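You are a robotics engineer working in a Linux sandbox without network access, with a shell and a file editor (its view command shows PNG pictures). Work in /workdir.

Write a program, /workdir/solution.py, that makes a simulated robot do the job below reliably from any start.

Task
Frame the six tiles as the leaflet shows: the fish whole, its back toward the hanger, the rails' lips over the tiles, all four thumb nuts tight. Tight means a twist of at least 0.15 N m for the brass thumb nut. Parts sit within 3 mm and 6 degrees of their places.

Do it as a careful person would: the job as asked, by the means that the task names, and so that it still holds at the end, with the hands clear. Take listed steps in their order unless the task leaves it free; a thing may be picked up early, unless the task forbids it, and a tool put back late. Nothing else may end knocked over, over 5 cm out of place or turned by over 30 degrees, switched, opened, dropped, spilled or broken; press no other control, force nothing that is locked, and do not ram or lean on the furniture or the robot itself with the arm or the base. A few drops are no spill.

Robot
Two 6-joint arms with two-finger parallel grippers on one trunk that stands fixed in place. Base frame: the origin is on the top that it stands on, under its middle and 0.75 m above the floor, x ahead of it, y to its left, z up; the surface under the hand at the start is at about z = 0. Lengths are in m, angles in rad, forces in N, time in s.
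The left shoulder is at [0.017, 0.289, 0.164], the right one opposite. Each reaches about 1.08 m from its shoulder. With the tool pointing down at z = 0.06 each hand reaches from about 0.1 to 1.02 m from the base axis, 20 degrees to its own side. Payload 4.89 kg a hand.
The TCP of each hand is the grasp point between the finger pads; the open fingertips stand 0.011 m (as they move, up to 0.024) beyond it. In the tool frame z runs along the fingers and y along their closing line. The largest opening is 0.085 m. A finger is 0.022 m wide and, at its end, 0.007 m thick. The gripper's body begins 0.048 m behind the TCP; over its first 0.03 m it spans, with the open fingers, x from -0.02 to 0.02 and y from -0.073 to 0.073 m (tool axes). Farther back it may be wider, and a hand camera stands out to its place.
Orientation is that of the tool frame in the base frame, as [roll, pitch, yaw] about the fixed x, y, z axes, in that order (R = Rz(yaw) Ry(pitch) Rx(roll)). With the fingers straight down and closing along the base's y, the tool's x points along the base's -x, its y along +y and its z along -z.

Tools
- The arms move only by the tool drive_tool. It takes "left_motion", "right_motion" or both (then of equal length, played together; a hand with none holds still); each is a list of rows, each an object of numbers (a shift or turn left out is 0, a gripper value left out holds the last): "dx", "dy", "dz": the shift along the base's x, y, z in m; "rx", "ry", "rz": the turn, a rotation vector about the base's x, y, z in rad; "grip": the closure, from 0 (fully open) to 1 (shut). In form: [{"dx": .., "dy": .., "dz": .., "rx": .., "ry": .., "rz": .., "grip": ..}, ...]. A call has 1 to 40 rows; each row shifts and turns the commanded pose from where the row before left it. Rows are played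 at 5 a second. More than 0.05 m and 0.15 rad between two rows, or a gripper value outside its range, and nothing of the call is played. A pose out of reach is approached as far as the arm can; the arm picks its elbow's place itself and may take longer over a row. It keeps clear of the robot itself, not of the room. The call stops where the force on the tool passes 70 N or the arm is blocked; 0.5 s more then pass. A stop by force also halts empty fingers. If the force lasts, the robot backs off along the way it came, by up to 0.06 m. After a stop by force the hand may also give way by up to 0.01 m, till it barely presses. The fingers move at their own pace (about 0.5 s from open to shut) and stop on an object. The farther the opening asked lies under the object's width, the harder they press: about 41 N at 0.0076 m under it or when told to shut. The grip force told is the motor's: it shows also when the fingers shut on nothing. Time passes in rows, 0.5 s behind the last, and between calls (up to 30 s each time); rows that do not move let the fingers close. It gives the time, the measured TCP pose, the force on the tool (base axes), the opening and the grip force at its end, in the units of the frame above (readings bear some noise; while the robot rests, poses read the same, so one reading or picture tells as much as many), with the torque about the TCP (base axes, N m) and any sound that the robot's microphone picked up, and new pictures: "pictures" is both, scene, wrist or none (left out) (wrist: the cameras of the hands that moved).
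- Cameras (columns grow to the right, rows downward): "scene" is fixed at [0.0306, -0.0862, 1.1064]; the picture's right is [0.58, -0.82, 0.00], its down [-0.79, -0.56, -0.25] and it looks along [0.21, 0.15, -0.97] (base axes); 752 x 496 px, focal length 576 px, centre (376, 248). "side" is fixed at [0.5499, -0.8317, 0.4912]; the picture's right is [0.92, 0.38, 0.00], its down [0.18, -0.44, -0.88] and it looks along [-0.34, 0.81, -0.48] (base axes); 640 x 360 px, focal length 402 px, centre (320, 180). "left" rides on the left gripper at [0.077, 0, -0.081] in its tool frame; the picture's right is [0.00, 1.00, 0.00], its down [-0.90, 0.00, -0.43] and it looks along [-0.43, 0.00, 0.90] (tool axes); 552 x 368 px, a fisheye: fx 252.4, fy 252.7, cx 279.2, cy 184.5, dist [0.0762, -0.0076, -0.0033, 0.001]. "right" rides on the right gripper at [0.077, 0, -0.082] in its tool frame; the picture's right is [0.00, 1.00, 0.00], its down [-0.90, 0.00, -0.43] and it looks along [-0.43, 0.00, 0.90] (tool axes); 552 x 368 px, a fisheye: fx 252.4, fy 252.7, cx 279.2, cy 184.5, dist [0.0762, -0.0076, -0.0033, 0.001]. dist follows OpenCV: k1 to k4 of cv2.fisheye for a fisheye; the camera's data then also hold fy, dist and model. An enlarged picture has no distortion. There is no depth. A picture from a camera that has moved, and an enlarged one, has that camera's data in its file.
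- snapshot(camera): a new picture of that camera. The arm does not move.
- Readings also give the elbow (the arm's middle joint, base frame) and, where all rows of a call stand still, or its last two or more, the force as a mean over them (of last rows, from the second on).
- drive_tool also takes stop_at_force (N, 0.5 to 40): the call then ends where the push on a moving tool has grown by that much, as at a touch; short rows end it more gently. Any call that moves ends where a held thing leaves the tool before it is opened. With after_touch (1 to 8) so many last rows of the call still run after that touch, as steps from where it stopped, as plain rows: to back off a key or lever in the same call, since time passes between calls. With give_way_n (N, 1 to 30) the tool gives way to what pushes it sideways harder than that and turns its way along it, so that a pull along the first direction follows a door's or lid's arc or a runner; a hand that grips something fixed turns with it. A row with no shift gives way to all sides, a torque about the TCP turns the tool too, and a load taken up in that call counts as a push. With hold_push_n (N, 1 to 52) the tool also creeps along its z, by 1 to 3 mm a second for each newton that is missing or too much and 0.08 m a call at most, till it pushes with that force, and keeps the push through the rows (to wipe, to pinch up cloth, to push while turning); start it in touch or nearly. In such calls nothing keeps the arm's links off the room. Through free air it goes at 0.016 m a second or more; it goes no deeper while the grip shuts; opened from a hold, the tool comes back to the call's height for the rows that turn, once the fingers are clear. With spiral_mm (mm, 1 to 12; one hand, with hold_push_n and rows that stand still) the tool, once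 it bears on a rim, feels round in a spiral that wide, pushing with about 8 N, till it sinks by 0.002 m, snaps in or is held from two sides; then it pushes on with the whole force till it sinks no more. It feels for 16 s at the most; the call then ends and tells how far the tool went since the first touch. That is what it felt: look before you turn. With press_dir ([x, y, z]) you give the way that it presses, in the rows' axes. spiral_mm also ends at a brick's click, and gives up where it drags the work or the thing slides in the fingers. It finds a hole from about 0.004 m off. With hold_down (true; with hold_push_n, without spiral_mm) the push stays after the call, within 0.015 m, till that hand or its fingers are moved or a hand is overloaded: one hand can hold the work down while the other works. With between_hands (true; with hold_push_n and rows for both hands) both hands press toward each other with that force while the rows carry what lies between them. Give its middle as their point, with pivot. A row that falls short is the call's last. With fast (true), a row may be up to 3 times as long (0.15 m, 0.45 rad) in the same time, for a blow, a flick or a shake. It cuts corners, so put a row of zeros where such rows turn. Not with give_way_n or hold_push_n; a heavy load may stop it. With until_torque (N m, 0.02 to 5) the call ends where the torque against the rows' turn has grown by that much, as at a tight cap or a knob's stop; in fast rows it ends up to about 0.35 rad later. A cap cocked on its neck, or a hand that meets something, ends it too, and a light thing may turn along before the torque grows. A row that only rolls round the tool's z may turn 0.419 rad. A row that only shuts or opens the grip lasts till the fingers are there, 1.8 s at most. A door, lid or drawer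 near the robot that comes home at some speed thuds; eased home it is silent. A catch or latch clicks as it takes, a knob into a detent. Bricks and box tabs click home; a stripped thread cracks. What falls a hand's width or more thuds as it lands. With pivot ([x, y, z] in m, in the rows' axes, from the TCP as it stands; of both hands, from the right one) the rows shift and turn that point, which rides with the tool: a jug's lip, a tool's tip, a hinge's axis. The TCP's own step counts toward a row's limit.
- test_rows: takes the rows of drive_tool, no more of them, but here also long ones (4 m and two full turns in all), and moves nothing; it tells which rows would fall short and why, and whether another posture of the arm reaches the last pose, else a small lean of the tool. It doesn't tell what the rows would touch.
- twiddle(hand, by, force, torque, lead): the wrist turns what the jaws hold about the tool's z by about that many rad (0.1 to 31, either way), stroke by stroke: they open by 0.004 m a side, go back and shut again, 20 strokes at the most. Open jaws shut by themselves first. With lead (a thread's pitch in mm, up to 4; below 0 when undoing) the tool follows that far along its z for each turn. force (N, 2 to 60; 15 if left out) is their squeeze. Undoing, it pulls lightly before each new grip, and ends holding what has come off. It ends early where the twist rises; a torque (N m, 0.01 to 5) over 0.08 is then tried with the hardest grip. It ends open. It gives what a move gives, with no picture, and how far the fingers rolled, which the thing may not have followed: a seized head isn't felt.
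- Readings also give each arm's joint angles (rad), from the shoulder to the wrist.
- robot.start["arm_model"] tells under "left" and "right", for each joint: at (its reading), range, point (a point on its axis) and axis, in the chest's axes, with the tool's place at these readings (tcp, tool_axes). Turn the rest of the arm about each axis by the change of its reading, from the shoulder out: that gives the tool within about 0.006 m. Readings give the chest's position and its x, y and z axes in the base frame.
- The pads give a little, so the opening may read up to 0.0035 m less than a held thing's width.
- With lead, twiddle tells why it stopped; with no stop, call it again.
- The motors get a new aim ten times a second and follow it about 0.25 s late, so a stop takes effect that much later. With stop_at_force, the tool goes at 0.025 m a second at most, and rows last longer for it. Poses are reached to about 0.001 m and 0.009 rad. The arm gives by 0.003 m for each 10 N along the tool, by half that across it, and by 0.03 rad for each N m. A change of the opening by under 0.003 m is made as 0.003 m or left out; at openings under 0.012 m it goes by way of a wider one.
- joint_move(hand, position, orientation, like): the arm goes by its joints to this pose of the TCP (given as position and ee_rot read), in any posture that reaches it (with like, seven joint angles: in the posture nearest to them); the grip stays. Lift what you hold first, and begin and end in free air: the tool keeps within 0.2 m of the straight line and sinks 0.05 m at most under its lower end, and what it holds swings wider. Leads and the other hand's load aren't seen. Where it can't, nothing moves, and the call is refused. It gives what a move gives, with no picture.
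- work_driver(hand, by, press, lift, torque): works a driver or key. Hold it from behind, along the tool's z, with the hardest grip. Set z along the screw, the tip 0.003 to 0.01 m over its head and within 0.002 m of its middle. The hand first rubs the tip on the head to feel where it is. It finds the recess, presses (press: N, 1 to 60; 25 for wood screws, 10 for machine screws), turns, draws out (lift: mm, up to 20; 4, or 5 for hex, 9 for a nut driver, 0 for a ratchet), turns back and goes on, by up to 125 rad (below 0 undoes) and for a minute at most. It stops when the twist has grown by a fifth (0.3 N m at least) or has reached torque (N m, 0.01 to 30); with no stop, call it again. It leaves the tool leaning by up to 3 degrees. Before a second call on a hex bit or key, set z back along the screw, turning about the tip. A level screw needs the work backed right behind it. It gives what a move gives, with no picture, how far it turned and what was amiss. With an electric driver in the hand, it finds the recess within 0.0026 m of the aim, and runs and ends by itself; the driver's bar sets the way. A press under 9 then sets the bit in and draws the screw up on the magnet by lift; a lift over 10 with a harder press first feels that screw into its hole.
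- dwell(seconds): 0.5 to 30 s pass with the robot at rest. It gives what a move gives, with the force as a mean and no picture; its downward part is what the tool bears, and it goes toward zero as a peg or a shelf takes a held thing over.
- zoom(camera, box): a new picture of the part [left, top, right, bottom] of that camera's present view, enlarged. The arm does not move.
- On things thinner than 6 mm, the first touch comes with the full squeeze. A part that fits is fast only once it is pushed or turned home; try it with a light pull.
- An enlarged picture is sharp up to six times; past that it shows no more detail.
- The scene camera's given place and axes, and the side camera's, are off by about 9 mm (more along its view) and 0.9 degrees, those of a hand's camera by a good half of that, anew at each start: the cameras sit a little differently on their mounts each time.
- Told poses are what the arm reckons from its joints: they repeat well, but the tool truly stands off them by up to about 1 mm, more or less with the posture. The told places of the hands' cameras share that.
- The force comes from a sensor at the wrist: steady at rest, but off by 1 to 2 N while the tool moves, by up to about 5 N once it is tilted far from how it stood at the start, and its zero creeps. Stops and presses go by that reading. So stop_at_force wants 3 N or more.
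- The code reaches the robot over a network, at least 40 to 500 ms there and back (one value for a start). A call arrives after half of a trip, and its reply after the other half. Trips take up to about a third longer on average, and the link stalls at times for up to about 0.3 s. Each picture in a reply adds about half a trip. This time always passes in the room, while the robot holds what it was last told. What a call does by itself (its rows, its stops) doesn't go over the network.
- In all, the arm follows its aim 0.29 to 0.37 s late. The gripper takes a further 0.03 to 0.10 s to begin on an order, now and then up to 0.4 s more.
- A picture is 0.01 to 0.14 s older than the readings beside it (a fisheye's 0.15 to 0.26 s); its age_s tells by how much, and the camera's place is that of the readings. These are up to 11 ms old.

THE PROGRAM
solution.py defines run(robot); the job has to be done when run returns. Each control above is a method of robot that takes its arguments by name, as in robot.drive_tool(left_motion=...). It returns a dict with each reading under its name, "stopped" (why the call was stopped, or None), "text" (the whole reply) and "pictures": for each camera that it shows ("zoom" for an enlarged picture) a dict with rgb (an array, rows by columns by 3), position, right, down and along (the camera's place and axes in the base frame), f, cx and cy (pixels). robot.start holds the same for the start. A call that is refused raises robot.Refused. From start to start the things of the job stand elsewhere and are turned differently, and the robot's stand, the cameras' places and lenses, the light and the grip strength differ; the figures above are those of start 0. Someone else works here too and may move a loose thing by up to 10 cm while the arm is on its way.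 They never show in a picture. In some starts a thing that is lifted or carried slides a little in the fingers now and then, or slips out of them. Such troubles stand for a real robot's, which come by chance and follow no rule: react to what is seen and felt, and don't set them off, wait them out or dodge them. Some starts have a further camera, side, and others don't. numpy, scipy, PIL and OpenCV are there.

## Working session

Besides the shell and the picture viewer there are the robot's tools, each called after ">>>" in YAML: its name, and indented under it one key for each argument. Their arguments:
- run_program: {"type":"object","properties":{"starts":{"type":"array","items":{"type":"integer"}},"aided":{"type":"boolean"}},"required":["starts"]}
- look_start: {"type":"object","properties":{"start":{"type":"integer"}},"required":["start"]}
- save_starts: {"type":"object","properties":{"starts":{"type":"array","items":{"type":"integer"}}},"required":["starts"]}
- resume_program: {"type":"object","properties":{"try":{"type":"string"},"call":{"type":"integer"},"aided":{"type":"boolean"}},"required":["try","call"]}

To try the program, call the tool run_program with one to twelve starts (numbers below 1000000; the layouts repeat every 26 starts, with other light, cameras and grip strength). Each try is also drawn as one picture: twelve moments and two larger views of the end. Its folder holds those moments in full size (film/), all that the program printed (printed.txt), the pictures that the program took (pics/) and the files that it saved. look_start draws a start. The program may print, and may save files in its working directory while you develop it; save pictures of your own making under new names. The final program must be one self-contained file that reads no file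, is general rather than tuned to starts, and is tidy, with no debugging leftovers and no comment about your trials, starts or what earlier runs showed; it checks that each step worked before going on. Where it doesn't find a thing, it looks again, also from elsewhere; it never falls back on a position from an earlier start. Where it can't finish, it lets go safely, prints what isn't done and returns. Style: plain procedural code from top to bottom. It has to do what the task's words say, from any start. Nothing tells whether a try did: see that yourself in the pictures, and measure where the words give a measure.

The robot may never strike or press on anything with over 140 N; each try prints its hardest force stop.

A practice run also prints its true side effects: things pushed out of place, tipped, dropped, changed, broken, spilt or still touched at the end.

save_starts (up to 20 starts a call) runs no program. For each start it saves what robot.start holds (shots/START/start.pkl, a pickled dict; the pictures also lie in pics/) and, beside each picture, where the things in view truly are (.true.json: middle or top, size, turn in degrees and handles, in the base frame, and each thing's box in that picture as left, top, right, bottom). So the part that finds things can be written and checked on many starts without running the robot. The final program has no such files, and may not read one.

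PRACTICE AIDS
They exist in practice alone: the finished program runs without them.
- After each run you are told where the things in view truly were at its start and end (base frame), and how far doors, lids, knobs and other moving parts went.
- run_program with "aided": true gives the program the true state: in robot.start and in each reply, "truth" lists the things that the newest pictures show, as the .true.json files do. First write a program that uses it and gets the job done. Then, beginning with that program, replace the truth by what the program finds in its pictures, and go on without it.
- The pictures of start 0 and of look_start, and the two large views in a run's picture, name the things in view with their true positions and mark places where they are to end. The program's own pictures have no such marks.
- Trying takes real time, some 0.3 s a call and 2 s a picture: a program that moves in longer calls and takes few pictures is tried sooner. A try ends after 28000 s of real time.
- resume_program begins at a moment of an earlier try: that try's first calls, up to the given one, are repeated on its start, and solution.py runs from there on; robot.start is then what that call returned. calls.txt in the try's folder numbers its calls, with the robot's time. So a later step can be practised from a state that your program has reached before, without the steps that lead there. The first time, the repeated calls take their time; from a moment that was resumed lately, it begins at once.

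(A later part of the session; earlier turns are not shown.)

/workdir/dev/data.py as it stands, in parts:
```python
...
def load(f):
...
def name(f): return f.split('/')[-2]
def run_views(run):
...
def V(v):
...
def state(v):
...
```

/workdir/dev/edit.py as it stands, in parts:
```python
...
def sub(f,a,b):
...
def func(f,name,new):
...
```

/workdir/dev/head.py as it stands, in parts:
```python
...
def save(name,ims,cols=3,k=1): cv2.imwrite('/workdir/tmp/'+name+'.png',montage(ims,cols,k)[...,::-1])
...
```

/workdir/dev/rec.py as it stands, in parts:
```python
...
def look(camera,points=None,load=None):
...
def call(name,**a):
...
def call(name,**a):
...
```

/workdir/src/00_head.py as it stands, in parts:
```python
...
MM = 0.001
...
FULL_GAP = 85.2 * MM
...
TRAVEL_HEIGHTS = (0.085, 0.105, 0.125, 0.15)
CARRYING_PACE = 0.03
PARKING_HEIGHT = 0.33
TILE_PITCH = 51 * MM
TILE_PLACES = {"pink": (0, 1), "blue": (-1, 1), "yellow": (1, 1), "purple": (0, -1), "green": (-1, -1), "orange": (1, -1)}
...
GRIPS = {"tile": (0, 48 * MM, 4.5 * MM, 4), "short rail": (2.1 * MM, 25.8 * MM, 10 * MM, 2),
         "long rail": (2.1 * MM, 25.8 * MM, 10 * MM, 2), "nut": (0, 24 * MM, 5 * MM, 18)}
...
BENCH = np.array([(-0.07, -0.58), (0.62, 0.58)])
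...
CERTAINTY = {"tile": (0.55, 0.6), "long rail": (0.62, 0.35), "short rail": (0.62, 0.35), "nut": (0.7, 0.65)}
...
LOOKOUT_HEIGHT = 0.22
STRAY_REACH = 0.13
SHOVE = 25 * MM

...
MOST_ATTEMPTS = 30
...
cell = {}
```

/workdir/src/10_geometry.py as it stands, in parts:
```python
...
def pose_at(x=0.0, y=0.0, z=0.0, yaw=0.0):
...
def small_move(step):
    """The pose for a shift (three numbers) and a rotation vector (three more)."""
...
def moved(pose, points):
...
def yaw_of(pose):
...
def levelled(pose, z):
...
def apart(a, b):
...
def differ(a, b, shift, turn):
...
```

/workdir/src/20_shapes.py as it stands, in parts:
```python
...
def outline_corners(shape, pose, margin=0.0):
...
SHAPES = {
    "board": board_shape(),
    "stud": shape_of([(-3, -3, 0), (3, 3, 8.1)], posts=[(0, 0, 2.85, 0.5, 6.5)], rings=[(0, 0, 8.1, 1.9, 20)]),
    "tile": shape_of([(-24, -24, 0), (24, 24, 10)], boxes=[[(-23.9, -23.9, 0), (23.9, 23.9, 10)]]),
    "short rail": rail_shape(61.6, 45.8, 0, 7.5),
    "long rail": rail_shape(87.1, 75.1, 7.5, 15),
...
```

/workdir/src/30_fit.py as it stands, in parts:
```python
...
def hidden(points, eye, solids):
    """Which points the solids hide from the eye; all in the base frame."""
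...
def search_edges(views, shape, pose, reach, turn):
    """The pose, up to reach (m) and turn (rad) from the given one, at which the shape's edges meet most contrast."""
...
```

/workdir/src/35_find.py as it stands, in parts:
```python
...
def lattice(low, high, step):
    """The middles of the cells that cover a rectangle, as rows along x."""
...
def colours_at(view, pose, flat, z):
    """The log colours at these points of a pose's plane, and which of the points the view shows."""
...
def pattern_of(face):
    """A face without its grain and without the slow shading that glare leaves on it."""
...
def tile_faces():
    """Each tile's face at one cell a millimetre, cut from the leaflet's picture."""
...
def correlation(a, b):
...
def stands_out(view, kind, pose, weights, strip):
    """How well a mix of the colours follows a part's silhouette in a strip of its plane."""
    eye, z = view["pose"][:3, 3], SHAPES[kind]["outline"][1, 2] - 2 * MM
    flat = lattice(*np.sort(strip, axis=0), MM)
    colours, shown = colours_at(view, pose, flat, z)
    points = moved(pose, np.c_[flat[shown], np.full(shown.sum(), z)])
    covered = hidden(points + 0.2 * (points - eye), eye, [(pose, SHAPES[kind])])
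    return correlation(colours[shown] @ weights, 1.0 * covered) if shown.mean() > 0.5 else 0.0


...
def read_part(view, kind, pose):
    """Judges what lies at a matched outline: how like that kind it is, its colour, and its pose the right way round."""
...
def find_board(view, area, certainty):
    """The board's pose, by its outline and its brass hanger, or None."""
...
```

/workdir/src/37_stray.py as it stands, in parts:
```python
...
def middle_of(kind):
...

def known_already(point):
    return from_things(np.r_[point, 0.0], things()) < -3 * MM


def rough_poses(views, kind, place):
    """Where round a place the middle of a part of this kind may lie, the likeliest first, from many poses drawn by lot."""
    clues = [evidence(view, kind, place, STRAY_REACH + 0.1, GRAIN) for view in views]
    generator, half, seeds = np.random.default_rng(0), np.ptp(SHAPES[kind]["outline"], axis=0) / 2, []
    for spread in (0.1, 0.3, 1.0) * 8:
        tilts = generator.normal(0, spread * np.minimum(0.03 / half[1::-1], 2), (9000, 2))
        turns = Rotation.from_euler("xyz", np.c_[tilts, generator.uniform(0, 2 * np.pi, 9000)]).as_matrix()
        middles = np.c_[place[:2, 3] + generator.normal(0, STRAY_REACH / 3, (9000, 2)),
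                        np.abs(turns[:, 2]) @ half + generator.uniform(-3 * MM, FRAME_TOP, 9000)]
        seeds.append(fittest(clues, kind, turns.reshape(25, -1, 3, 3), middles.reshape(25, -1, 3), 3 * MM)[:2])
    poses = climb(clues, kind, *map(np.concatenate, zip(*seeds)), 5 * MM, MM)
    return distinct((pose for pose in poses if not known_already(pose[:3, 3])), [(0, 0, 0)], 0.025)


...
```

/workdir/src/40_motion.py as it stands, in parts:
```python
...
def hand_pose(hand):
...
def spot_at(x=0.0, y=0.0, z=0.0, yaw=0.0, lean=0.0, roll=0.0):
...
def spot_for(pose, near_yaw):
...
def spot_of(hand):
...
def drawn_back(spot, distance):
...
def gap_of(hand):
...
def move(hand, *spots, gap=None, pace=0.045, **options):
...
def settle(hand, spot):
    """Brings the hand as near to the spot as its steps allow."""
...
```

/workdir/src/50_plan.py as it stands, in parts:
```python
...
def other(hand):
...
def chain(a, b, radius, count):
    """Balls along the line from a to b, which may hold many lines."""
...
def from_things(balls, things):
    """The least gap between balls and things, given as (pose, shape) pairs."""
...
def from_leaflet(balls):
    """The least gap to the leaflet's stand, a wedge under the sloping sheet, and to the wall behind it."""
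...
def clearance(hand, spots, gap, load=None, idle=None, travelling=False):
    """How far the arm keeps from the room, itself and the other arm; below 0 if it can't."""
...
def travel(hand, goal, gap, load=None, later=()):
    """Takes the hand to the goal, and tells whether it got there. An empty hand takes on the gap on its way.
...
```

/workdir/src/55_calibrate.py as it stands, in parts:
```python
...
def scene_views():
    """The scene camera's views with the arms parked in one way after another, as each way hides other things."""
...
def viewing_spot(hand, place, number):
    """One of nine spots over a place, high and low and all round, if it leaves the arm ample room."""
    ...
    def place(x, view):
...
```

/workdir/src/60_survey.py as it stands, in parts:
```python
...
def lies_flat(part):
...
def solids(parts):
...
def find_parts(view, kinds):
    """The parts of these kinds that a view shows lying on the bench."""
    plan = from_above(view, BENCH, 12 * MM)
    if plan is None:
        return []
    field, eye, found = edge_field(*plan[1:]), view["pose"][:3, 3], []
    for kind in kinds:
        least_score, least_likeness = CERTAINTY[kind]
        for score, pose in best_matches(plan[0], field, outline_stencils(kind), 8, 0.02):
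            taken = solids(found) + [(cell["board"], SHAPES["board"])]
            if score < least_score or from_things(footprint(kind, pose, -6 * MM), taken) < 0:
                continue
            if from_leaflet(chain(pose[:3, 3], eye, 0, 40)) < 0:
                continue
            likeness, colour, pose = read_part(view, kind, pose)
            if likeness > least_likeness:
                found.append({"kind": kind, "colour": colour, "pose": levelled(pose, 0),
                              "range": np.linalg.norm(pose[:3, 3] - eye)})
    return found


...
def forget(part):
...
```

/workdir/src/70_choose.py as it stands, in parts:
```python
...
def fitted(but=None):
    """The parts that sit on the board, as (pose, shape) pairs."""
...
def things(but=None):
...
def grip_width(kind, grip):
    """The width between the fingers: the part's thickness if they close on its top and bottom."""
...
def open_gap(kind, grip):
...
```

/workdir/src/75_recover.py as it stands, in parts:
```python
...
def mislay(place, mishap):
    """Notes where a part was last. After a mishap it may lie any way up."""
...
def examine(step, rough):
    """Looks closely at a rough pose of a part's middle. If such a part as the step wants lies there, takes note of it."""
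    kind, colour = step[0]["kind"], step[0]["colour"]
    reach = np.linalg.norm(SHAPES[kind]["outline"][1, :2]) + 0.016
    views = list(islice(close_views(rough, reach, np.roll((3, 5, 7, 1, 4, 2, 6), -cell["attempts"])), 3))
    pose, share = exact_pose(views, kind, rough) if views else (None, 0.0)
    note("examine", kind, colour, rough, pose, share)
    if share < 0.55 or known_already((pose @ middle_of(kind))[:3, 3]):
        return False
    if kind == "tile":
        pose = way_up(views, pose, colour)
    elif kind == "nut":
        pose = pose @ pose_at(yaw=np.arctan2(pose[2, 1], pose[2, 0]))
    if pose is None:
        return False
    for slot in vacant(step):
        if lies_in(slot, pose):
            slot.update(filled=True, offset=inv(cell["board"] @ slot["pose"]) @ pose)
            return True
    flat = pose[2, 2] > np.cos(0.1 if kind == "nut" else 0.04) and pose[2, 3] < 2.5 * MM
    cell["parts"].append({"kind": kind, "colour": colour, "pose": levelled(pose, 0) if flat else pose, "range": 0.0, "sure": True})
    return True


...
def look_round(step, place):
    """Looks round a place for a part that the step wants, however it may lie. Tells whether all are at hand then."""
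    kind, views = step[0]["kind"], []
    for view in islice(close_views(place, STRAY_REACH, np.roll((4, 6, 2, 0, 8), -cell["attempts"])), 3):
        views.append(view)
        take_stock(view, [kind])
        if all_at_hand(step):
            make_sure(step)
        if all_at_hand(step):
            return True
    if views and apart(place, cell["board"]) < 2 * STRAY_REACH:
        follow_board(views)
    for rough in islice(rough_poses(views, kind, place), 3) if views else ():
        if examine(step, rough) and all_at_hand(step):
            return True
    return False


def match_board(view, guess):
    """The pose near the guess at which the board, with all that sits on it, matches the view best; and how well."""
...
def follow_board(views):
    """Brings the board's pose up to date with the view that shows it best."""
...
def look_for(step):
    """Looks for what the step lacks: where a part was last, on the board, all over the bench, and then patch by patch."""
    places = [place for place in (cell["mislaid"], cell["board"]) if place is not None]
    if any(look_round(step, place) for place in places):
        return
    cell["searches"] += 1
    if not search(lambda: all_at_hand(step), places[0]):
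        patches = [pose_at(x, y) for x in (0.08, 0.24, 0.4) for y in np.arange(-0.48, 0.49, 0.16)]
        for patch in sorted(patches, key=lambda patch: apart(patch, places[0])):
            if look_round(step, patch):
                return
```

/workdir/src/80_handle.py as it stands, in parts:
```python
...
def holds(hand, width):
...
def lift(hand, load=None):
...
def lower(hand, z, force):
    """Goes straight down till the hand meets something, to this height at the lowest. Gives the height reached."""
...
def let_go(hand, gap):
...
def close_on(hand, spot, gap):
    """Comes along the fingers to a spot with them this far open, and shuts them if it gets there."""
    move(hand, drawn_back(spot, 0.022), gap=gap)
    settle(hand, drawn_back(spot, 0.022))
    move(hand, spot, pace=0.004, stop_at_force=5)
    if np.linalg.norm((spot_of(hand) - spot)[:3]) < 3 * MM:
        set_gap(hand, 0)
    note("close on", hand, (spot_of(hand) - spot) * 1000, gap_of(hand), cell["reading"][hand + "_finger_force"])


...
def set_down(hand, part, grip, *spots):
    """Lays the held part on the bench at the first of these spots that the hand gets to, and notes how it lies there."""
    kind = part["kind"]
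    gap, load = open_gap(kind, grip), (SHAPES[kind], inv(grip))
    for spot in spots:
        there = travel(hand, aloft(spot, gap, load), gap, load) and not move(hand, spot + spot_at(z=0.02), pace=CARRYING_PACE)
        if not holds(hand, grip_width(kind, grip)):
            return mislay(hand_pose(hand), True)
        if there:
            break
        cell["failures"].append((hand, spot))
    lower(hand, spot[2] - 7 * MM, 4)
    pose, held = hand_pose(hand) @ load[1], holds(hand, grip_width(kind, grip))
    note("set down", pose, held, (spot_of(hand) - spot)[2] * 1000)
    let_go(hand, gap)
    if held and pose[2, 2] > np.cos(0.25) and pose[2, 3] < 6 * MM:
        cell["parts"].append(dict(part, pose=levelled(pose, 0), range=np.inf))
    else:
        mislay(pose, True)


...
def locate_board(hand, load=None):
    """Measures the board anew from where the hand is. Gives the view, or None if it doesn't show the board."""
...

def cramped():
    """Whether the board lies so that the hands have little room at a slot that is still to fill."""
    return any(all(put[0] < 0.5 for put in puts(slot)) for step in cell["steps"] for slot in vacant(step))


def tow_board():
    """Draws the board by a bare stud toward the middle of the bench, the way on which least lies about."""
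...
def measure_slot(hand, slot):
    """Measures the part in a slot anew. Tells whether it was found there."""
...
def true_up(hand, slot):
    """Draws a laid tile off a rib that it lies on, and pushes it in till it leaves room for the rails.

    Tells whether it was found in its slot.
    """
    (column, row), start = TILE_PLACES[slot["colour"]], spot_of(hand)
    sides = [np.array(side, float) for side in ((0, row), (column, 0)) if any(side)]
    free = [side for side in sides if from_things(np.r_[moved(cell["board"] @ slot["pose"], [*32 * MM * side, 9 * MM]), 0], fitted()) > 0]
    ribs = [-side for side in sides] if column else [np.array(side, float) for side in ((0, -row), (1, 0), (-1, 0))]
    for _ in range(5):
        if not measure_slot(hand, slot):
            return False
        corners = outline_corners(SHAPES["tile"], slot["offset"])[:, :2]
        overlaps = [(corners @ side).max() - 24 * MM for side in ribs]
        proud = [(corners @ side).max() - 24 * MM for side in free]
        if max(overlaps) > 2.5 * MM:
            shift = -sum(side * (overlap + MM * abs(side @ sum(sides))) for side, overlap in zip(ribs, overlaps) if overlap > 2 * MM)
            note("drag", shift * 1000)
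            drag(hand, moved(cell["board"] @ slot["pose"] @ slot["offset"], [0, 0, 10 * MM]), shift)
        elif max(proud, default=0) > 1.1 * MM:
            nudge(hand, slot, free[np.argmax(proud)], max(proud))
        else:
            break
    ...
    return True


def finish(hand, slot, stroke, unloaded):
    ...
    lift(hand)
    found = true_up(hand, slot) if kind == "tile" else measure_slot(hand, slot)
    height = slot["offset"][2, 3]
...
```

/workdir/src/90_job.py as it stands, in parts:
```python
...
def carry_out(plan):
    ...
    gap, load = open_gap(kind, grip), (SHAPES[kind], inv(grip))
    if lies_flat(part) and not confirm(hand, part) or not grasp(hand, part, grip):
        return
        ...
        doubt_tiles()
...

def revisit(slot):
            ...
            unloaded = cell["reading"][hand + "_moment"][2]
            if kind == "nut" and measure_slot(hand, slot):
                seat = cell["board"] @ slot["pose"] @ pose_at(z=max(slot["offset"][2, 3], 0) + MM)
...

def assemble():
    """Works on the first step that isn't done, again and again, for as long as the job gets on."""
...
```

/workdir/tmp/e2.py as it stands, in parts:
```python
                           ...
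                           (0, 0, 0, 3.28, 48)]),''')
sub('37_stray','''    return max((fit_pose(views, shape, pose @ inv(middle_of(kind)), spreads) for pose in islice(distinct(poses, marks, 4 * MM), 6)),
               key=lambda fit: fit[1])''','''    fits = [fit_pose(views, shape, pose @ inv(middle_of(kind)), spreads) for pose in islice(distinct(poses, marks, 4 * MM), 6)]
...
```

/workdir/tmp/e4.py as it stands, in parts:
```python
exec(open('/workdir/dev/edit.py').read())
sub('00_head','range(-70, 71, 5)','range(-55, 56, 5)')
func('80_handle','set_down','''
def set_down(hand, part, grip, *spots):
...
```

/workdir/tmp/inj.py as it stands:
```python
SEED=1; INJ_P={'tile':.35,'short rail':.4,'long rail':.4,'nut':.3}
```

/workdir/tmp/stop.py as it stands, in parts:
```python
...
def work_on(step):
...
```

```bash
cd /workdir; cat > tmp/a1.py <<'E'
exec(open('/workdir/dev/data.py').read())
D=run_views('036_start27')
ims=[V(v)['rgb'] for v in D if 'confirm' in v['by'] and 880<v['t']<920]
D=run_views('036_start30')
ims+=[V(v)['rgb'] for v in D if 1025<v['t']<1085 and ('measure_slot' in v['by'] or 'close_views' in v['by'])][:7]
print([i.shape for i in ims])
ims=[cv2.resize(i,None,fx=500/max(i.shape[:2]),fy=500/max(i.shape[:2])) for i in ims]
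save('a1',ims,3)
E
OMP_NUM_THREADS=1 python3 tmp/a1.py
```

```text
[(552, 552, 3), (552, 552, 3), (552, 552, 3), (552, 552, 3), (552, 552, 3), (552, 552, 3), (552, 552, 3), (552, 552, 3), (552, 552, 3)]
```

View /workdir/tmp/a1.png

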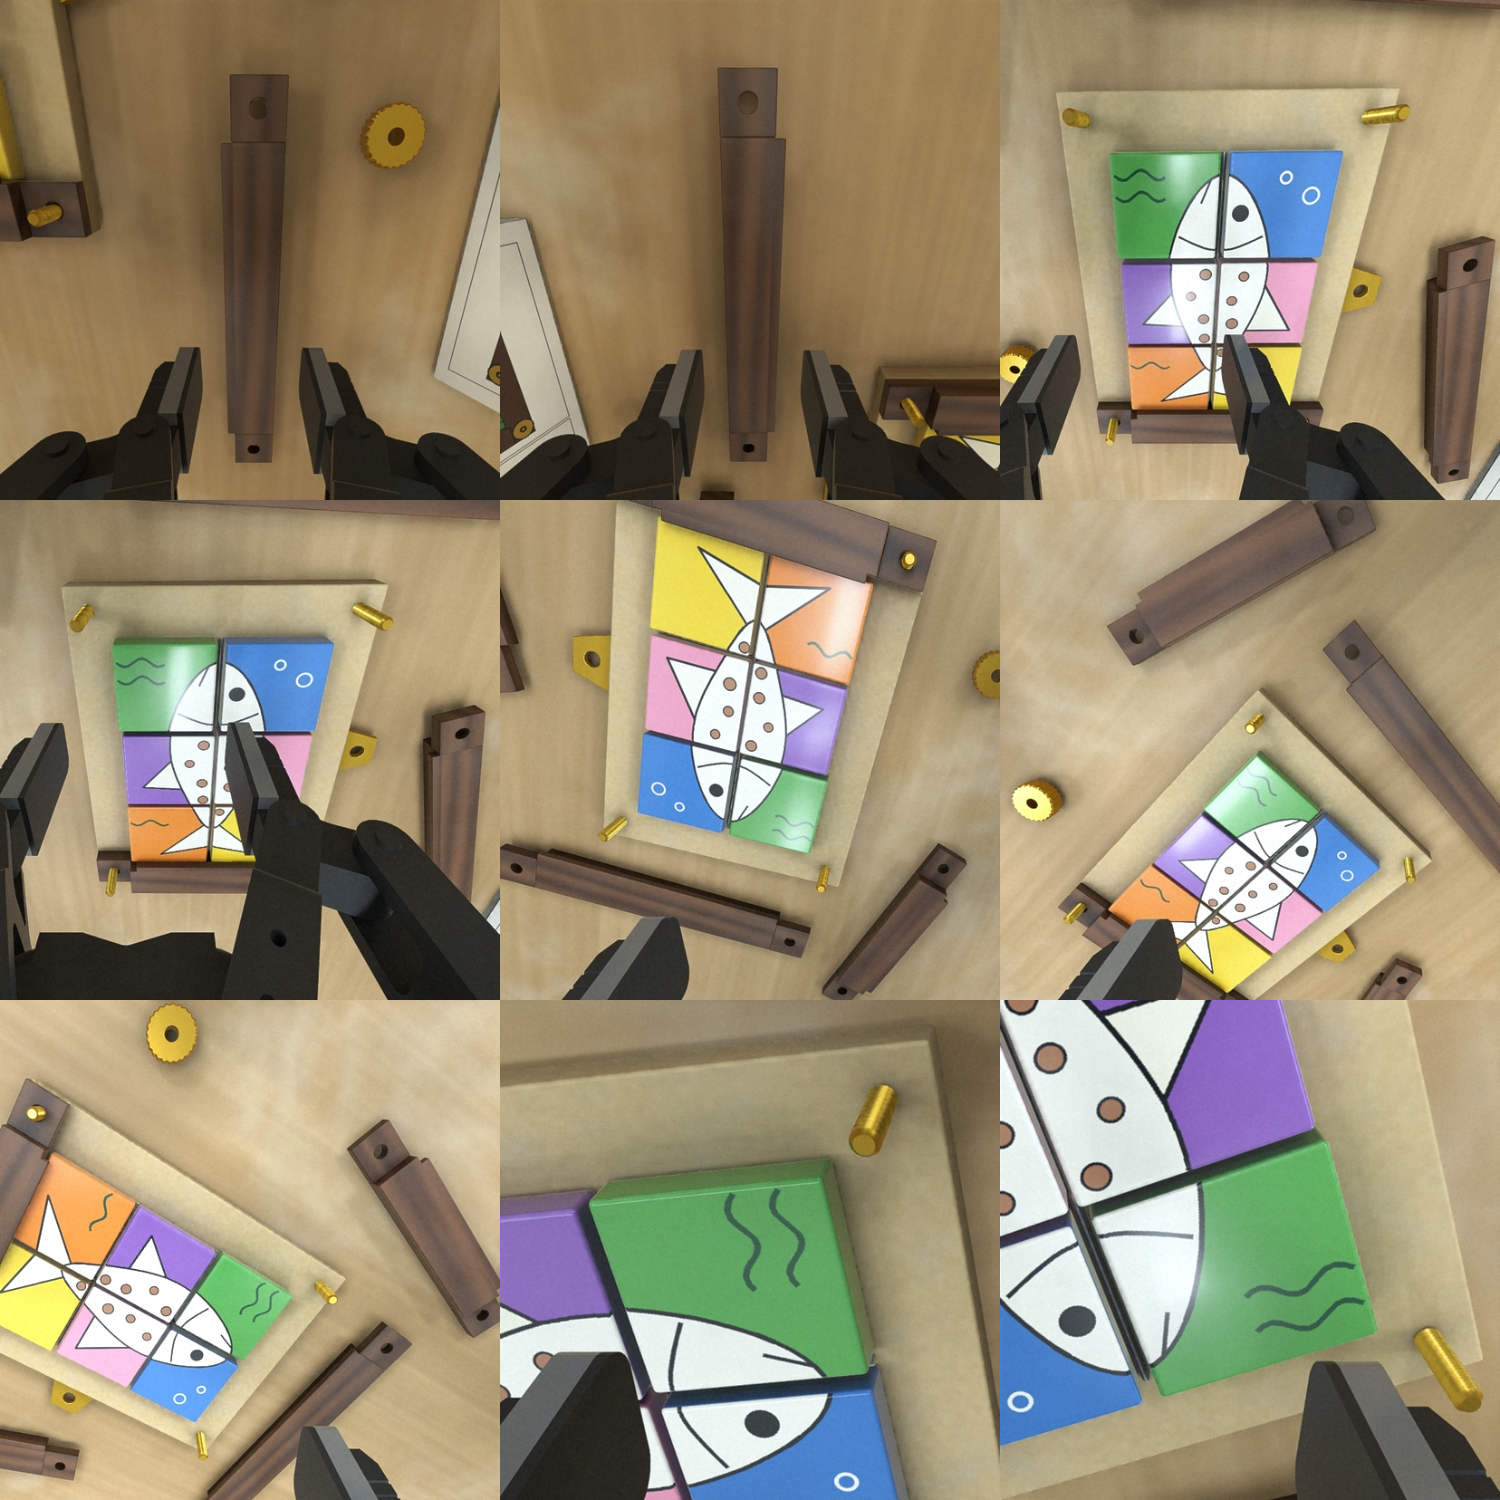

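```bash
cd /workdir; cat > tmp/a2.py <<'E'
exec(open('/workdir/dev/data.py').read())
note=lambda *a:None
D=run_views('036_start30')
ims=[]
for v in [v for v in D if 1025<v['t']<1230 and 'measure_slot' in v['by']]:
    state(v); v=V(v)
    slot=cell['steps'][4][0]
    pose,share=match_board(v,cell['board']); cell['board']=levelled(pose,0)
    v['blockers']+=fitted(but=slot)
    home=pose@slot['pose']
    faces, shown = colours_at(v, home, lattice([-34 * MM] * 2, [34 * MM] * 2, MM), 10 * MM)
    R=[]
    for x, y in product(range(-12, 13), repeat=2):
        cut = np.s_[y + 12:y + 56, x + 12:x + 56]
        R.append((correlation(pattern_of(faces[cut])[shown[cut]], tile_faces()['green'][shown[cut]]),shown[cut].mean(),x,y))
    print(v['t'],max(R),R[312])
    cut=np.s_[12:56,12:56]
    for a in (np.exp(faces[cut])-25,pattern_of(faces[cut])*400+128,tile_faces()['green']*400+128,np.dstack([shown[cut]*255]*3)):
        ims.append(cv2.resize(np.clip(a,0,255).astype(np.uint8),None,fx=5,fy=5))
save('a2',ims,4)
E
OMP_NUM_THREADS=1 python3 tmp/a2.py
```

```text
1029.1 (0.8823960423469543, np.float64(1.0), 1, -1) (0.8370946645736694, np.float64(1.0), 0, 0)
1033.8 (0.4673371911048889, np.float64(1.0), 1, -1) (0.4212699830532074, np.float64(1.0), 0, 0)
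1082.6 (0.3586149215698242, np.float64(1.0), 1, -1) (0.33906736969947815, np.float64(1.0), 0, 0)
1125.3 (0.3032348155975342, np.float64(1.0), 1, -1) (0.28797638416290283, np.float64(1.0), 0, 0)
1177.4 (0.3752301037311554, np.float64(1.0), 1, -1) (0.35738956928253174, np.float64(1.0), 0, 0)
1220.7 (0.432034432888031, np.float64(1.0), 1, -1) (0.40147292613983154, np.float64(1.0), 0, 0)
```

View /workdir/tmp/a2.png

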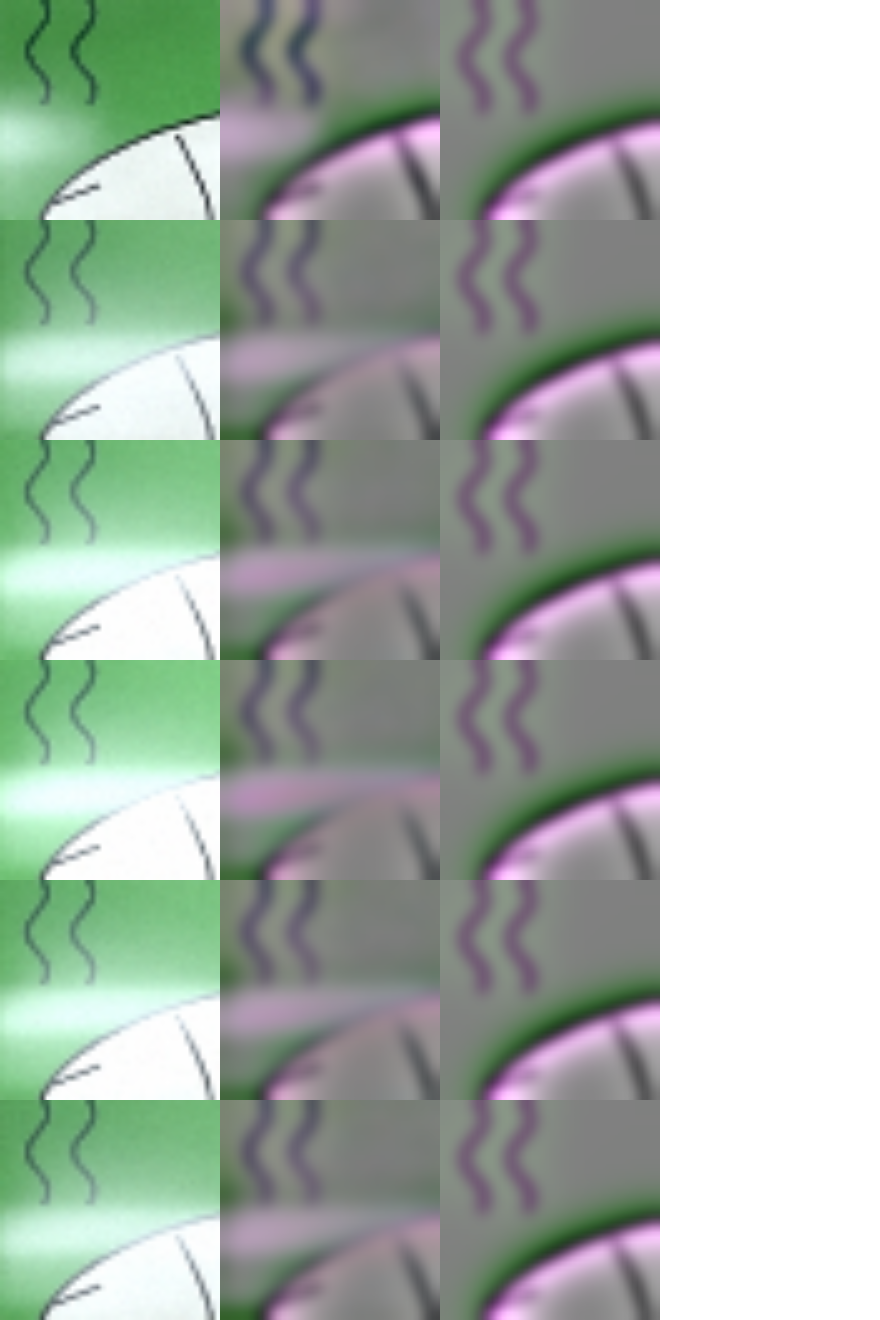

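```bash
cd /workdir; cat > tmp/a3.py <<'E'
exec(open('/workdir/dev/data.py').read())
note=lambda *a:None
R=[]
for f in sorted(glob.glob('/workdir/runs/03[0-6]*/D.pkl')):
    D=pickle.load(open(f,'rb'))
    log=[l for l in open(f.replace('D.pkl','log.txt')) if ' confirm ' in l]
    vs=[v for v in D if 'confirm' in v['by']]
    for v,l in zip(vs,log):
        if 'rail' not in l: continue
        kind='long rail' if 'long' in l else 'short rail'
        v=V(v); pose=levelled(v['hand'],0)
        end = SHAPES[kind]["outline"][1, 0]
        s=[colours_at(v,pose@pose_at(0,-.002),lattice(*np.sort([(side * (end - 0.028), -0.019), (side * (end + 0.012), 0.023)],axis=0),MM),.013)[1].mean() for side in (-1,1)]
        R.append((name(f),kind,np.round(s,2).tolist(),l.split()[5]))
for r in R:
    if r[1]=='long rail': print(*r)
E
OMP_NUM_THREADS=1 python3 tmp/a3.py | tail -40; grep -h "confirm tile" runs/0[1-3]*/log.txt | awk '{print $5}' | sort -n | head -20 | xargs; grep -h "confirm nut" runs/0[1-3]*/log.txt | awk '{print $5}' | sort -n | head -20 | xargs;  grep -h " slot " runs/03*/log.txt | grep -v "None" | awk '{print $NF, $3,$4}' | sort -n | head -20 | xargs; grep -h " load " runs/03*/log.txt | awk '{print $NF}' | sort -n | head -20 | xargs; grep -h " board \[" runs/03*/log.txt | awk '{print $9}' | sort -n | head -20 | xargs
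```

```text
033_start10 long rail [1.0, 0.71] 0.507
033_start20 long rail [1.0, 0.71] 0.671
033_start20 long rail [1.0, 0.71] 0.769
033_start21 long rail [1.0, 0.71] 0.569
033_start3 long rail [1.0, 0.74] 0.593
033_start3 long rail [1.0, 0.73] 0.534
035_start21 long rail [1.0, 0.79] 0.455
035_start21 long rail [1.0, 0.79] 0.649
036_start27 long rail [1.0, 0.39] 0
036_start27 long rail [1.0, 0.43] 0
036_start27 long rail [1.0, 0.43] 0
036_start27 long rail [1.0, 0.41] 0
036_start27 long rail [1.0, 0.43] 0
036_start27 long rail [1.0, 0.43] 0
036_start27 long rail [1.0, 0.41] 0
036_start27 long rail [1.0, 0.43] 0
036_start27 long rail [1.0, 0.41] 0
036_start27 long rail [1.0, 0.41] 0
036_start27 long rail [1.0, 0.39] 0
036_start27 long rail [1.0, 0.41] 0
036_start27 long rail [1.0, 0.43] 0
036_start27 long rail [1.0, 0.43] 0
036_start27 long rail [1.0, 0.43] 0
036_start28 long rail [1.0, 0.76] 0.652
036_start28 long rail [1.0, 0.76] 0.605
036_start28 long rail [1.0, 0.76] 0.44
036_start28 long rail [1.0, 0.76] 0.477
036_start28 long rail [1.0, 0.76] 0.697
036_start28 long rail [1.0, 0.76] 0.744
036_start28 long rail [1.0, 0.76] 0.573
036_start28 long rail [1.0, 0.76] 0.613
036_start32 long rail [1.0, 0.71] 0.575
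036_start32 long rail [1.0, 0.71] 0.615
036_start32 long rail [1.0, 0.74] 0.645
036_start32 long rail [1.0, 0.71] 0.477
036_start34 long rail [1.0, 0.79] 0.386
036_start34 long rail [1.0, 0.79] 0.667
036_start39 long rail [1.0, 0.63] 0.723
036_start39 long rail [1.0, 0.61] 0.725
036_start39 long rail [1.0, 0.55] 0.386
[-0.0, [-0.0, [-0.0, [-0.0, [-0.1, [-0.2, [-0.2, [-0.2, [-0.2, [-0.2, [-0.2, [-0.2, [-0.3, [-0.3, [-0.3, [-0.3, [-0.3, [-0.3, [-0.3, [-0.4,
[-0.0, [-0.1, [-0.1, [-0.2, [0.0, [0.2, [0.5, 0.761 0.857 0.873 0.93 0.934 0.947 0.95 0.951 0.951 0.953 0.958 0.958 0.959
0.298 thumb nut 0.365 pink tile 0.461 orange tile 0.489 thumb nut 0.515 green tile 0.515 thumb nut 0.527 orange tile 0.549 thumb nut 0.549 yellow tile 0.567 thumb nut 0.569 green tile 0.57 orange tile 0.574 thumb nut 0.58 thumb nut 0.584 pink tile 0.589 orange tile 0.59 purple tile 0.596 thumb nut 0.598 thumb nut 0.611 thumb nut
0.403 0.521 0.626 0.631 0.636 0.642 0.643 0.644 0.665 0.673 0.681 0.692 0.696 0.715 0.718 0.723 0.724 0.736 0.739 0.748
0.411 0.488 0.505 0.523 0.529 0.549 0.565 0.584 0.586 0.601 0.604 0.605 0.606 0.613 0.615 0.618 0.626 0.626 0.63 0.637
```

```bash
cd /workdir; cat dev/edit.py; cat > tmp/e1.py <<'E'
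exec(open('/workdir/dev/edit.py').read())
sub('35_find','''if shown.mean() > 0.5 else 0.0''','''if shown.mean() > 0.3 else 0.0''')
sub('00_head','''STRAY_REACH = 0.13
''','''GLANCES = np.array([(0.02, 0.045, 0.02), (-0.05, 0, 0.03), (0.02, -0.045, 0.02), (0.05, 0, 0.04)])
STRAY_REACH = 0.13
HEAVIEST_PART = 1.3
''')
func('37_stray','known_already','''def known_already(point, least):
    """Whether a point lies in the board, or less than so far outside a known part."""
    ball = np.r_[point, 0.0]
    return from_things(ball, things()) < -3 * MM or from_things(ball, solids(cell["parts"]) + fitted()) < least
''')
sub('37_stray','''if not known_already(pose[:3, 3]))''','''if not known_already(pose[:3, 3], -3 * MM))''')
sub('75_recover','''known_already((pose @ middle_of(kind))[:3, 3]):''','''known_already((pose @ middle_of(kind))[:3, 3], 1.5 * MM):''')
sub('60_survey','''            if from_leaflet(chain(pose[:3, 3], eye, 0, 40)) < 0:
''','''            if from_leaflet(chain(pose[:3, 3], eye, 0, 40)) < 0 or hidden(moved(pose, [(0, 0, 12 * MM)]), eye, fitted())[0]:
''')
func('60_survey','close_views','''def viewpoints(place, numbers):
    """Takes a hand, the nearer if it can, to these viewing spots over a place in turn, and gives the hand at each."""
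    for hand, number in product(sorted(cell["hands"], key=lambda hand: apart(hand_pose(hand), place)), numbers):
        spot = viewing_spot(hand, place, number)
        if spot is not None and travel(hand, spot, FULL_GAP):
            yield hand


def close_views(place, reach, numbers):
    """Views of what lies within reach of a place, from these viewing spots."""
    rim = moved(pose_at(*place[:3, 3]), [(reach * np.cos(turn), reach * np.sin(turn), 0) for turn in np.arange(8) * np.pi / 4])
    return (look(hand, rim) for hand in viewpoints(place, numbers))


def insist(hand, measure):
    """Tries a measurement from where the hand is and, while it fails, from a little aside, where glare falls elsewhere."""
    start, worked = spot_of(hand), measure()
    for spot in (start + spot_at(*moved(pose_at(yaw=start[3]), shift)) for shift in GLANCES):
        if not worked and clearance(hand, spot, gap_of(hand), idle=spot_of(other(hand)), travelling=True) > 0.008:
            move(hand, spot)
            worked = measure()
            move(hand, start)
    return worked
''')
func('80_handle','confirm','''def measure_part(hand, part):
    """Measures a part that lies flat from close by. Tells whether it was found."""
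    kind, before = part["kind"], part["pose"]
    view = look(hand, outline_corners(SHAPES[kind], before, 0.025))
    outline = search_edges([view], SHAPES[kind], before, 8 * MM, 0.05) @ pose_at(0, GRIPS[kind][0])
    likeness, colour, pose = read_part(view, kind, outline)
    note("confirm", kind, part["colour"], likeness, inv(before) @ pose)
    found = likeness > CERTAINTY[kind][1] and colour == part["colour"]
    if found:
        part.update(pose=pose_at(*pose[:2, 3], 0, yaw_of(before if kind == "nut" else pose)), range=0.0)
    return found


def confirm(hand, part, pick):
    """Tells whether a part that lies flat still lies as it was thought to."""
    before = part["pose"]
    if insist(hand, lambda: measure_part(hand, part)):
        return not differ(before, part["pose"], 8 * MM, 0.15)
    cell["failures"].append((hand, pick))
    forget(part)
    mislay(before, False)
    return False
''')
sub('80_handle','''    move(hand, drawn_back(spot, 0.022), gap=gap)
    settle(hand, drawn_back(spot, 0.022))
    move(hand, spot, pace=0.004, stop_at_force=5)
''','''    if not move(hand, drawn_back(spot, 0.022), gap=gap, stop_at_force=BUMP):
        settle(hand, drawn_back(spot, 0.022))
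        move(hand, spot, pace=0.004, stop_at_force=5)
''')
func('80_handle','grasp','''def force_at_rest(hand):
    return np.array(call("dwell", seconds=0.5)[hand + "_ft_force"])


def comes_free(hand, part, grip, unloaded):
    """Eases a gripped part up from what it lies on. If it catches, or more than itself comes up, puts it back."""
    start, lying, shape = spot_of(hand), hand_pose(hand) @ inv(grip), SHAPES[part["kind"]]
    for height in (8 * MM, 25 * MM):
        stopped = move(hand, start + spot_at(z=height), pace=0.005, stop_at_force=8)
        weight = np.linalg.norm(force_at_rest(hand) - unloaded)
        note("weight", weight, cell["reading"][hand + "_ft_force"], unloaded, cell["reading"][hand + "_moment"])
        if stopped or weight > HEAVIEST_PART:
            lower(hand, start[2], 8)
            return False
    return True


def grasp(hand, part, grip):
    """Grips and lifts a part, which then counts as loose no more. Tells whether it came up."""
    kind, spot = part["kind"], spot_for(part["pose"] @ grip, spot_of(hand)[3])
    unloaded = force_at_rest(hand)
    forget(part)
    close_on(hand, spot, open_gap(kind, grip))
    if holds(hand, grip_width(kind, grip)) and (lies_flat(part) or comes_free(hand, part, grip, unloaded)):
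        lift(hand, (SHAPES[kind], inv(grip)))
        return True
    cell["failures"].append((hand, spot))
    let_go(hand, open_gap(kind, grip))
    mislay(part["pose"], True)
    return False
''')
sub('80_handle','''not move(hand, spot + spot_at(z=0.02), pace=CARRYING_PACE)''','''not move(hand, spot + spot_at(z=0.02), stop_at_force=BUMP)''')
sub('00_head','''CARRYING_PACE = 0.03
''','''CARRYING_PACE = 0.03
BUMP = 10
''')
sub('90_job','''not confirm(hand, part) or''','''not confirm(hand, part, plan["pick"]) or''')
sub('80_handle','''        if not measure_slot(hand, slot):
            return False
        corners''','''        if not insist(hand, lambda: measure_slot(hand, slot)):
            return False
        corners''')
sub('80_handle','''if kind == "tile" else measure_slot(hand, slot)''','''if kind == "tile" else insist(hand, lambda: tight or measure_slot(hand, slot))''')
sub('90_job','''if kind == "nut" and measure_slot(hand, slot):''','''if kind == "nut" and insist(hand, lambda: measure_slot(hand, slot)):''')
func('75_recover','follow_board','')
sub('75_recover','''    if views and apart(place, cell["board"]) < 2 * STRAY_REACH:
        follow_board(views)
''','')
sub('75_recover','''    places = [place for place in (cell["mislaid"], cell["board"]) if place is not None]
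''','''    find_board_again()
    places = [place for place in (cell["mislaid"], cell["board"]) if place is not None]
''')
sub('80_handle','''def cramped():''','''def find_board_again():
    """Measures the board from over where it was; failing that, from over where the scene camera shows it."""
    for _ in range(2):
        if any(locate_board(hand) for hand in islice(viewpoints(cell["board"], (4, 2, 6, 0, 8)), 3)):
            return
        poses = (find_board(view, BENCH, 0.45) for view in scene_views())
        cell["board"] = next((pose for pose in poses if pose is not None), cell["board"])


def cramped():''')
func('90_job','assemble','''def slots_done():
    return sum(slot["done"] for step in cell["steps"] for slot in step)


def assemble():
    """Works on the first step that isn't done, again and again, for as long as the job gets on."""
    roomy, most_done, setbacks = pose_at(z=1), 0, 0
    while setbacks < MOST_ATTEMPTS:
        steps, done = [step for step in cell["steps"] if not all(slot["done"] for slot in step)], slots_done()
        if not steps:
            return
        if differ(roomy, cell["board"], 0.01, 0.1) and (not cramped() or tow_board() or setbacks > 1):
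            roomy = cell["board"]
        work_on(steps[0])
        cell["attempts"] += 1
        setbacks = 0 if slots_done() > most_done else setbacks + (slots_done() <= done)
        most_done = max(most_done, slots_done())
''')
E
python3 tmp/e1.py; grep -n "STATE" runs/036_start32/log.txt | sed -n 10,16p; cat tmp/lim.py tmp/stop.py
```

```text
import re
def sub(f,a,b):
    f='/workdir/src/'+f+'.py'; t=open(f).read(); assert t.count(a)==1,(f,a,t.count(a)); open(f,'w').write(t.replace(a,b))
def func(f,name,new):
    f='/workdir/src/'+f+'.py'; t=open(f).read(); i=t.index('def '+name+'('); j=i+4
    m=re.search(r'\n\n\n|\n*\Z',t[j:])
    out=t[:i]+new.strip('\n')+t[j+m.start():] if new else t[:i]+t[j+m.end():]
    open(f,'w').write(out)
66: 368 STATE 234 green tile real 227
83: 412 STATE 273 orange tile real 258
100: 461 STATE 311 short rail at the tail real 287
111: 490 STATE 333 short rail at the tail real 304
116: 509 STATE 345 short rail at the tail real 314
123: 528 STATE 357 short rail at the tail real 324
125: 569 STATE 376 short rail at the tail real 347
LIMIT=5
_w2=work_on; CNT=[0]
def work_on(step):
    CNT[0]+=1
    if CNT[0]>LIMIT: raise SystemExit
    return _w2(step)
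```

```bash
cd /workdir; python3 - <<'E'
exec(open('/workdir/dev/edit.py').read())
sub('80_handle','''lambda: tight or measure_slot(hand, slot))''','''lambda: measure_slot(hand, slot))''')
E
sed -i 's/LIMIT=5/LIMIT=4/' tmp/lim.py; dev/resume.sh 036_start32 376 tmp/stop.py tmp/lim.py
```

```text
(no output)
```

>>> resume_program:
  try: "036_start32"
  call: 376
  aided: true

```text
start 32: the program ran to its end; ended at 777 s after 95 calls; force stops 0; side effects: none; picture: runs/037_start32/film.png
truly, at the start (base frame, m): picture backboard middle [0.315, 0.028, 0.019], turned -96.0 degrees; blue picture tile middle [0.202, 0.2, 0.005], turned -31.0 degrees; pink picture tile middle [0.119, 0.008, 0.005], turned -133.0 degrees; yellow picture tile middle [0.278, 0.287, 0.005], turned -11.0 degrees; green picture tile middle [0.332, 0.391, 0.005], turned -47.0 degrees; purple picture tile middle [0.424, -0.144, 0.005], turned 151.0 degrees; orange picture tile middle [0.135, -0.113, 0.005], turned 57.0 degrees; short frame rail middle [0.263, -0.464, 0.008], turned -83.0 degrees; long frame rail middle [0.47, 0.263, 0.008], turned 18.0 degrees; short frame rail middle [0.204, -0.294, 0.008], turned -9.0 degrees; long frame rail middle [0.443, -0.43, 0.008], turned -97.0 degrees; brass thumb nut middle [0.317, -0.483, 0.007], turned -7.0 degrees; brass thumb nut middle [0.543, -0.29, 0.007], turned -90.0 degrees; brass thumb nut middle [0.375, -0.337, 0.007], turned 131.0 degrees; brass thumb nut middle [0.166, -0.215, 0.007], turned -123.0 degrees; tile picture leaflet middle [0.614, -0.017, 0.133], turned -91.0 degrees
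truly, at the end (base frame, m): picture backboard middle [0.316, 0.031, 0.019], turned -96.0 degrees; blue picture tile middle [0.335, 0.081, 0.019], turned -96.0 degrees; pink picture tile middle [0.33, 0.03, 0.019], turned -96.0 degrees; yellow picture tile middle [0.325, -0.023, 0.019], turned -96.0 degrees; green picture tile middle [0.285, 0.085, 0.019], turned -96.0 degrees; purple picture tile middle [0.28, 0.035, 0.019], turned -96.0 degrees; orange picture tile middle [0.275, -0.016, 0.019], turned -96.0 degrees; short frame rail middle [0.314, 0.117, 0.03], turned 174.0 degrees; long frame rail middle [0.47, 0.263, 0.008], turned 18.0 degrees; short frame rail middle [0.296, -0.054, 0.022], turned -6.0 degrees; long frame rail middle [0.443, -0.43, 0.008], turned -97.0 degrees; brass thumb nut middle [0.317, -0.483, 0.007], turned -7.0 degrees; brass thumb nut middle [0.543, -0.29, 0.007], turned -90.0 degrees; brass thumb nut middle [0.375, -0.337, 0.007], turned 131.0 degrees; brass thumb nut middle [0.166, -0.215, 0.007], turned -123.0 degrees; tile picture leaflet middle [0.614, -0.017, 0.133], turned -91.0 degrees
gave up
```

```bash
cd /workdir; cut -c1-190 runs/037_start32/log.txt
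```

```text
 569 STATE 376 short rail at the tail real 188
 569 plan detour left [0.314, 0.12, 0.051, -3.24, -0.0, 0.206] [0.32, 0.178, 0.03, -3.237, -0.0, 0.0] 1 None
 586 close on left [-0.831, -0.494, 0.137, 2.411, 2.0, -0.011] 0.026 38.8
 588 weight 4.81 [-1.2, -1.9, -5.5] [-0.6, -1.1, -0.8] [0.16, -0.09, -0.02]
 591 MISLAID [313.4, 116.3, 21.8, -0.2, 18.0, 173.5] True
 591 STATE 387 short rail at the tail real 197
 598 board [-0.9, -0.1, 0.1, -0.2, -0.2, -0.1] 0.728 0.584 [0.031, 0.01, 0.264]
 640 examine short rail None [314.2, 125.9, 14.9, -6.5, -140.5, 106.3] [314.2, 117.3, 21.6, -0.2, 18.0, 173.4] 0.606
 640 STATE 408 short rail at the tail real 220
 640 plan detour right [0.314, 0.121, 0.05, 3.041, 0.0, 0.206] [0.32, 0.178, 0.03, 3.043, -0.0, 0.0] 1 None
 663 close on right [0.029, -0.006, -0.314, -0.345, 0.0, 5.431] 0.026 38.7
 665 weight 4.7 [-0.6, -2.9, -5.0] [-0.2, -2.0, -0.4] [0.3, -0.04, -0.02]
 669 MISLAID [314.2, 117.3, 21.6, -0.2, 18.0, 173.4] True
 669 STATE 420 short rail at the tail real 230
 674 board doubtful 0.676 0.678
 674 board [0.5, -0.1, 0.6, -0.3, 0.0, -0.3] 0.676 0.585 [-0.548, -0.092, 0.158]
 716 examine short rail None [314.0, 124.8, 16.2, -7.7, -135.1, 112.9] [314.1, 106.9, 22.2, -86.8, 7.0, -2.2] 0.358
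 732 examine short rail None [302.9, 110.7, 35.5, -95.4, -10.3, -28.7] [307.3, 104.3, 45.3, -81.5, -13.2, -24.9] 0.401
 777 examine short rail None [315.2, 123.4, 18.7, -80.8, 5.7, -5.2] [314.0, 117.6, 21.8, 0.2, 18.4, 173.2] 0.651
```

```bash
cd /workdir; python3 - <<'E'
exec(open('/workdir/dev/edit.py').read())
func('80_handle','force_at_rest','''def weight_on(hand):
    return -call("dwell", seconds=0.5)[hand + "_ft_force"][2]
''')
sub('80_handle','unloaded = force_at_rest(hand)','unloaded = weight_on(hand)')
func('80_handle','comes_free','''def righted(hand, kind, grip):
    """The spot at which a gripped part that lies a little askew, and so may bind on a stud, is level and nowhere lower."""
    start, lying = spot_of(hand), hand_pose(hand) @ inv(grip)
    turn, middle = np.cross(lying[:3, 2] * np.sign(lying[2, 2]), [0, 0, 1]), pose_at(*(lying @ middle_of(kind))[:3, 3])
    level = middle @ small_move([0, 0, 0, *turn]) @ inv(middle) @ lying
    rise = (outline_corners(SHAPES[kind], lying) - outline_corners(SHAPES[kind], level))[:, 2].max()
    spot = spot_for(pose_at(z=rise) @ level @ grip, start[3])
    roomy = clearance(hand, spot, gap_of(hand), idle=spot_of(other(hand))) > 0
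    return spot if roomy and np.linalg.norm(turn) < STEEPEST_BIND else start


def comes_free(hand, kind, grip, unloaded):
    """Eases a gripped part up from what it lies on. If it catches, or more than itself comes up, puts it back."""
    start, level = spot_of(hand), righted(hand, kind, grip)
    for way in ([*np.linspace(start, level, 6), level + spot_at(z=6 * MM)], [level + spot_at(z=0.025)]):
        stopped = move(hand, *way, pace=0.005, stop_at_force=BUMP)
        note("weight", weight_on(hand) - unloaded, cell["reading"][hand + "_moment"], level - start)
        if stopped or weight_on(hand) - unloaded > HEAVIEST_PART:
            lower(hand, start[2], BUMP)
            return False
    return True
''')
sub('80_handle','comes_free(hand, part, grip, unloaded)','comes_free(hand, kind, grip, unloaded)')
sub('00_head','''HEAVIEST_PART = 1.3
''','''HEAVIEST_PART = 1.5
STEEPEST_BIND = 0.35
''')
E
sed -i 's/LIMIT=4/LIMIT=3/' tmp/lim.py; dev/resume.sh 036_start32 376 tmp/stop.py tmp/lim.py
```

```text
(no output)
```

>>> resume_program:
  try: "036_start32"
  call: 376
  aided: true

```text
start 32: the program ran to its end; ended at 623 s after 35 calls; force stops 0; side effects: none; picture: runs/038_start32/film.png
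truly, at the start (base frame, m): picture backboard middle [0.315, 0.028, 0.019], turned -96.0 degrees; blue picture tile middle [0.202, 0.2, 0.005], turned -31.0 degrees; pink picture tile middle [0.119, 0.008, 0.005], turned -133.0 degrees; yellow picture tile middle [0.278, 0.287, 0.005], turned -11.0 degrees; green picture tile middle [0.332, 0.391, 0.005], turned -47.0 degrees; purple picture tile middle [0.424, -0.144, 0.005], turned 151.0 degrees; orange picture tile middle [0.135, -0.113, 0.005], turned 57.0 degrees; short frame rail middle [0.263, -0.464, 0.008], turned -83.0 degrees; long frame rail middle [0.47, 0.263, 0.008], turned 18.0 degrees; short frame rail middle [0.204, -0.294, 0.008], turned -9.0 degrees; long frame rail middle [0.443, -0.43, 0.008], turned -97.0 degrees; brass thumb nut middle [0.317, -0.483, 0.007], turned -7.0 degrees; brass thumb nut middle [0.543, -0.29, 0.007], turned -90.0 degrees; brass thumb nut middle [0.375, -0.337, 0.007], turned 131.0 degrees; brass thumb nut middle [0.166, -0.215, 0.007], turned -123.0 degrees; tile picture leaflet middle [0.614, -0.017, 0.133], turned -91.0 degrees
truly, at the end (base frame, m): picture backboard middle [0.316, 0.029, 0.019], turned -96.0 degrees; blue picture tile middle [0.334, 0.079, 0.019], turned -95.0 degrees; pink picture tile middle [0.33, 0.028, 0.019], turned -96.0 degrees; yellow picture tile middle [0.324, -0.024, 0.019], turned -96.0 degrees; green picture tile middle [0.284, 0.083, 0.019], turned -95.0 degrees; purple picture tile middle [0.28, 0.033, 0.019], turned -95.0 degrees; orange picture tile middle [0.274, -0.018, 0.019], turned -95.0 degrees; short frame rail middle [0.32, 0.178, 0.008], turned 175.0 degrees; long frame rail middle [0.47, 0.263, 0.008], turned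 18.0 degrees; short frame rail middle [0.296, -0.055, 0.022], turned -5.0 degrees; long frame rail middle [0.443, -0.43, 0.008], turned -97.0 degrees; brass thumb nut middle [0.317, -0.483, 0.007], turned -7.0 degrees; brass thumb nut middle [0.543, -0.29, 0.007], turned -90.0 degrees; brass thumb nut middle [0.375, -0.337, 0.007], turned 131.0 degrees; brass thumb nut middle [0.166, -0.215, 0.007], turned -123.0 degrees; tile picture leaflet middle [0.614, -0.017, 0.133], turned -91.0 degrees
gave up
```

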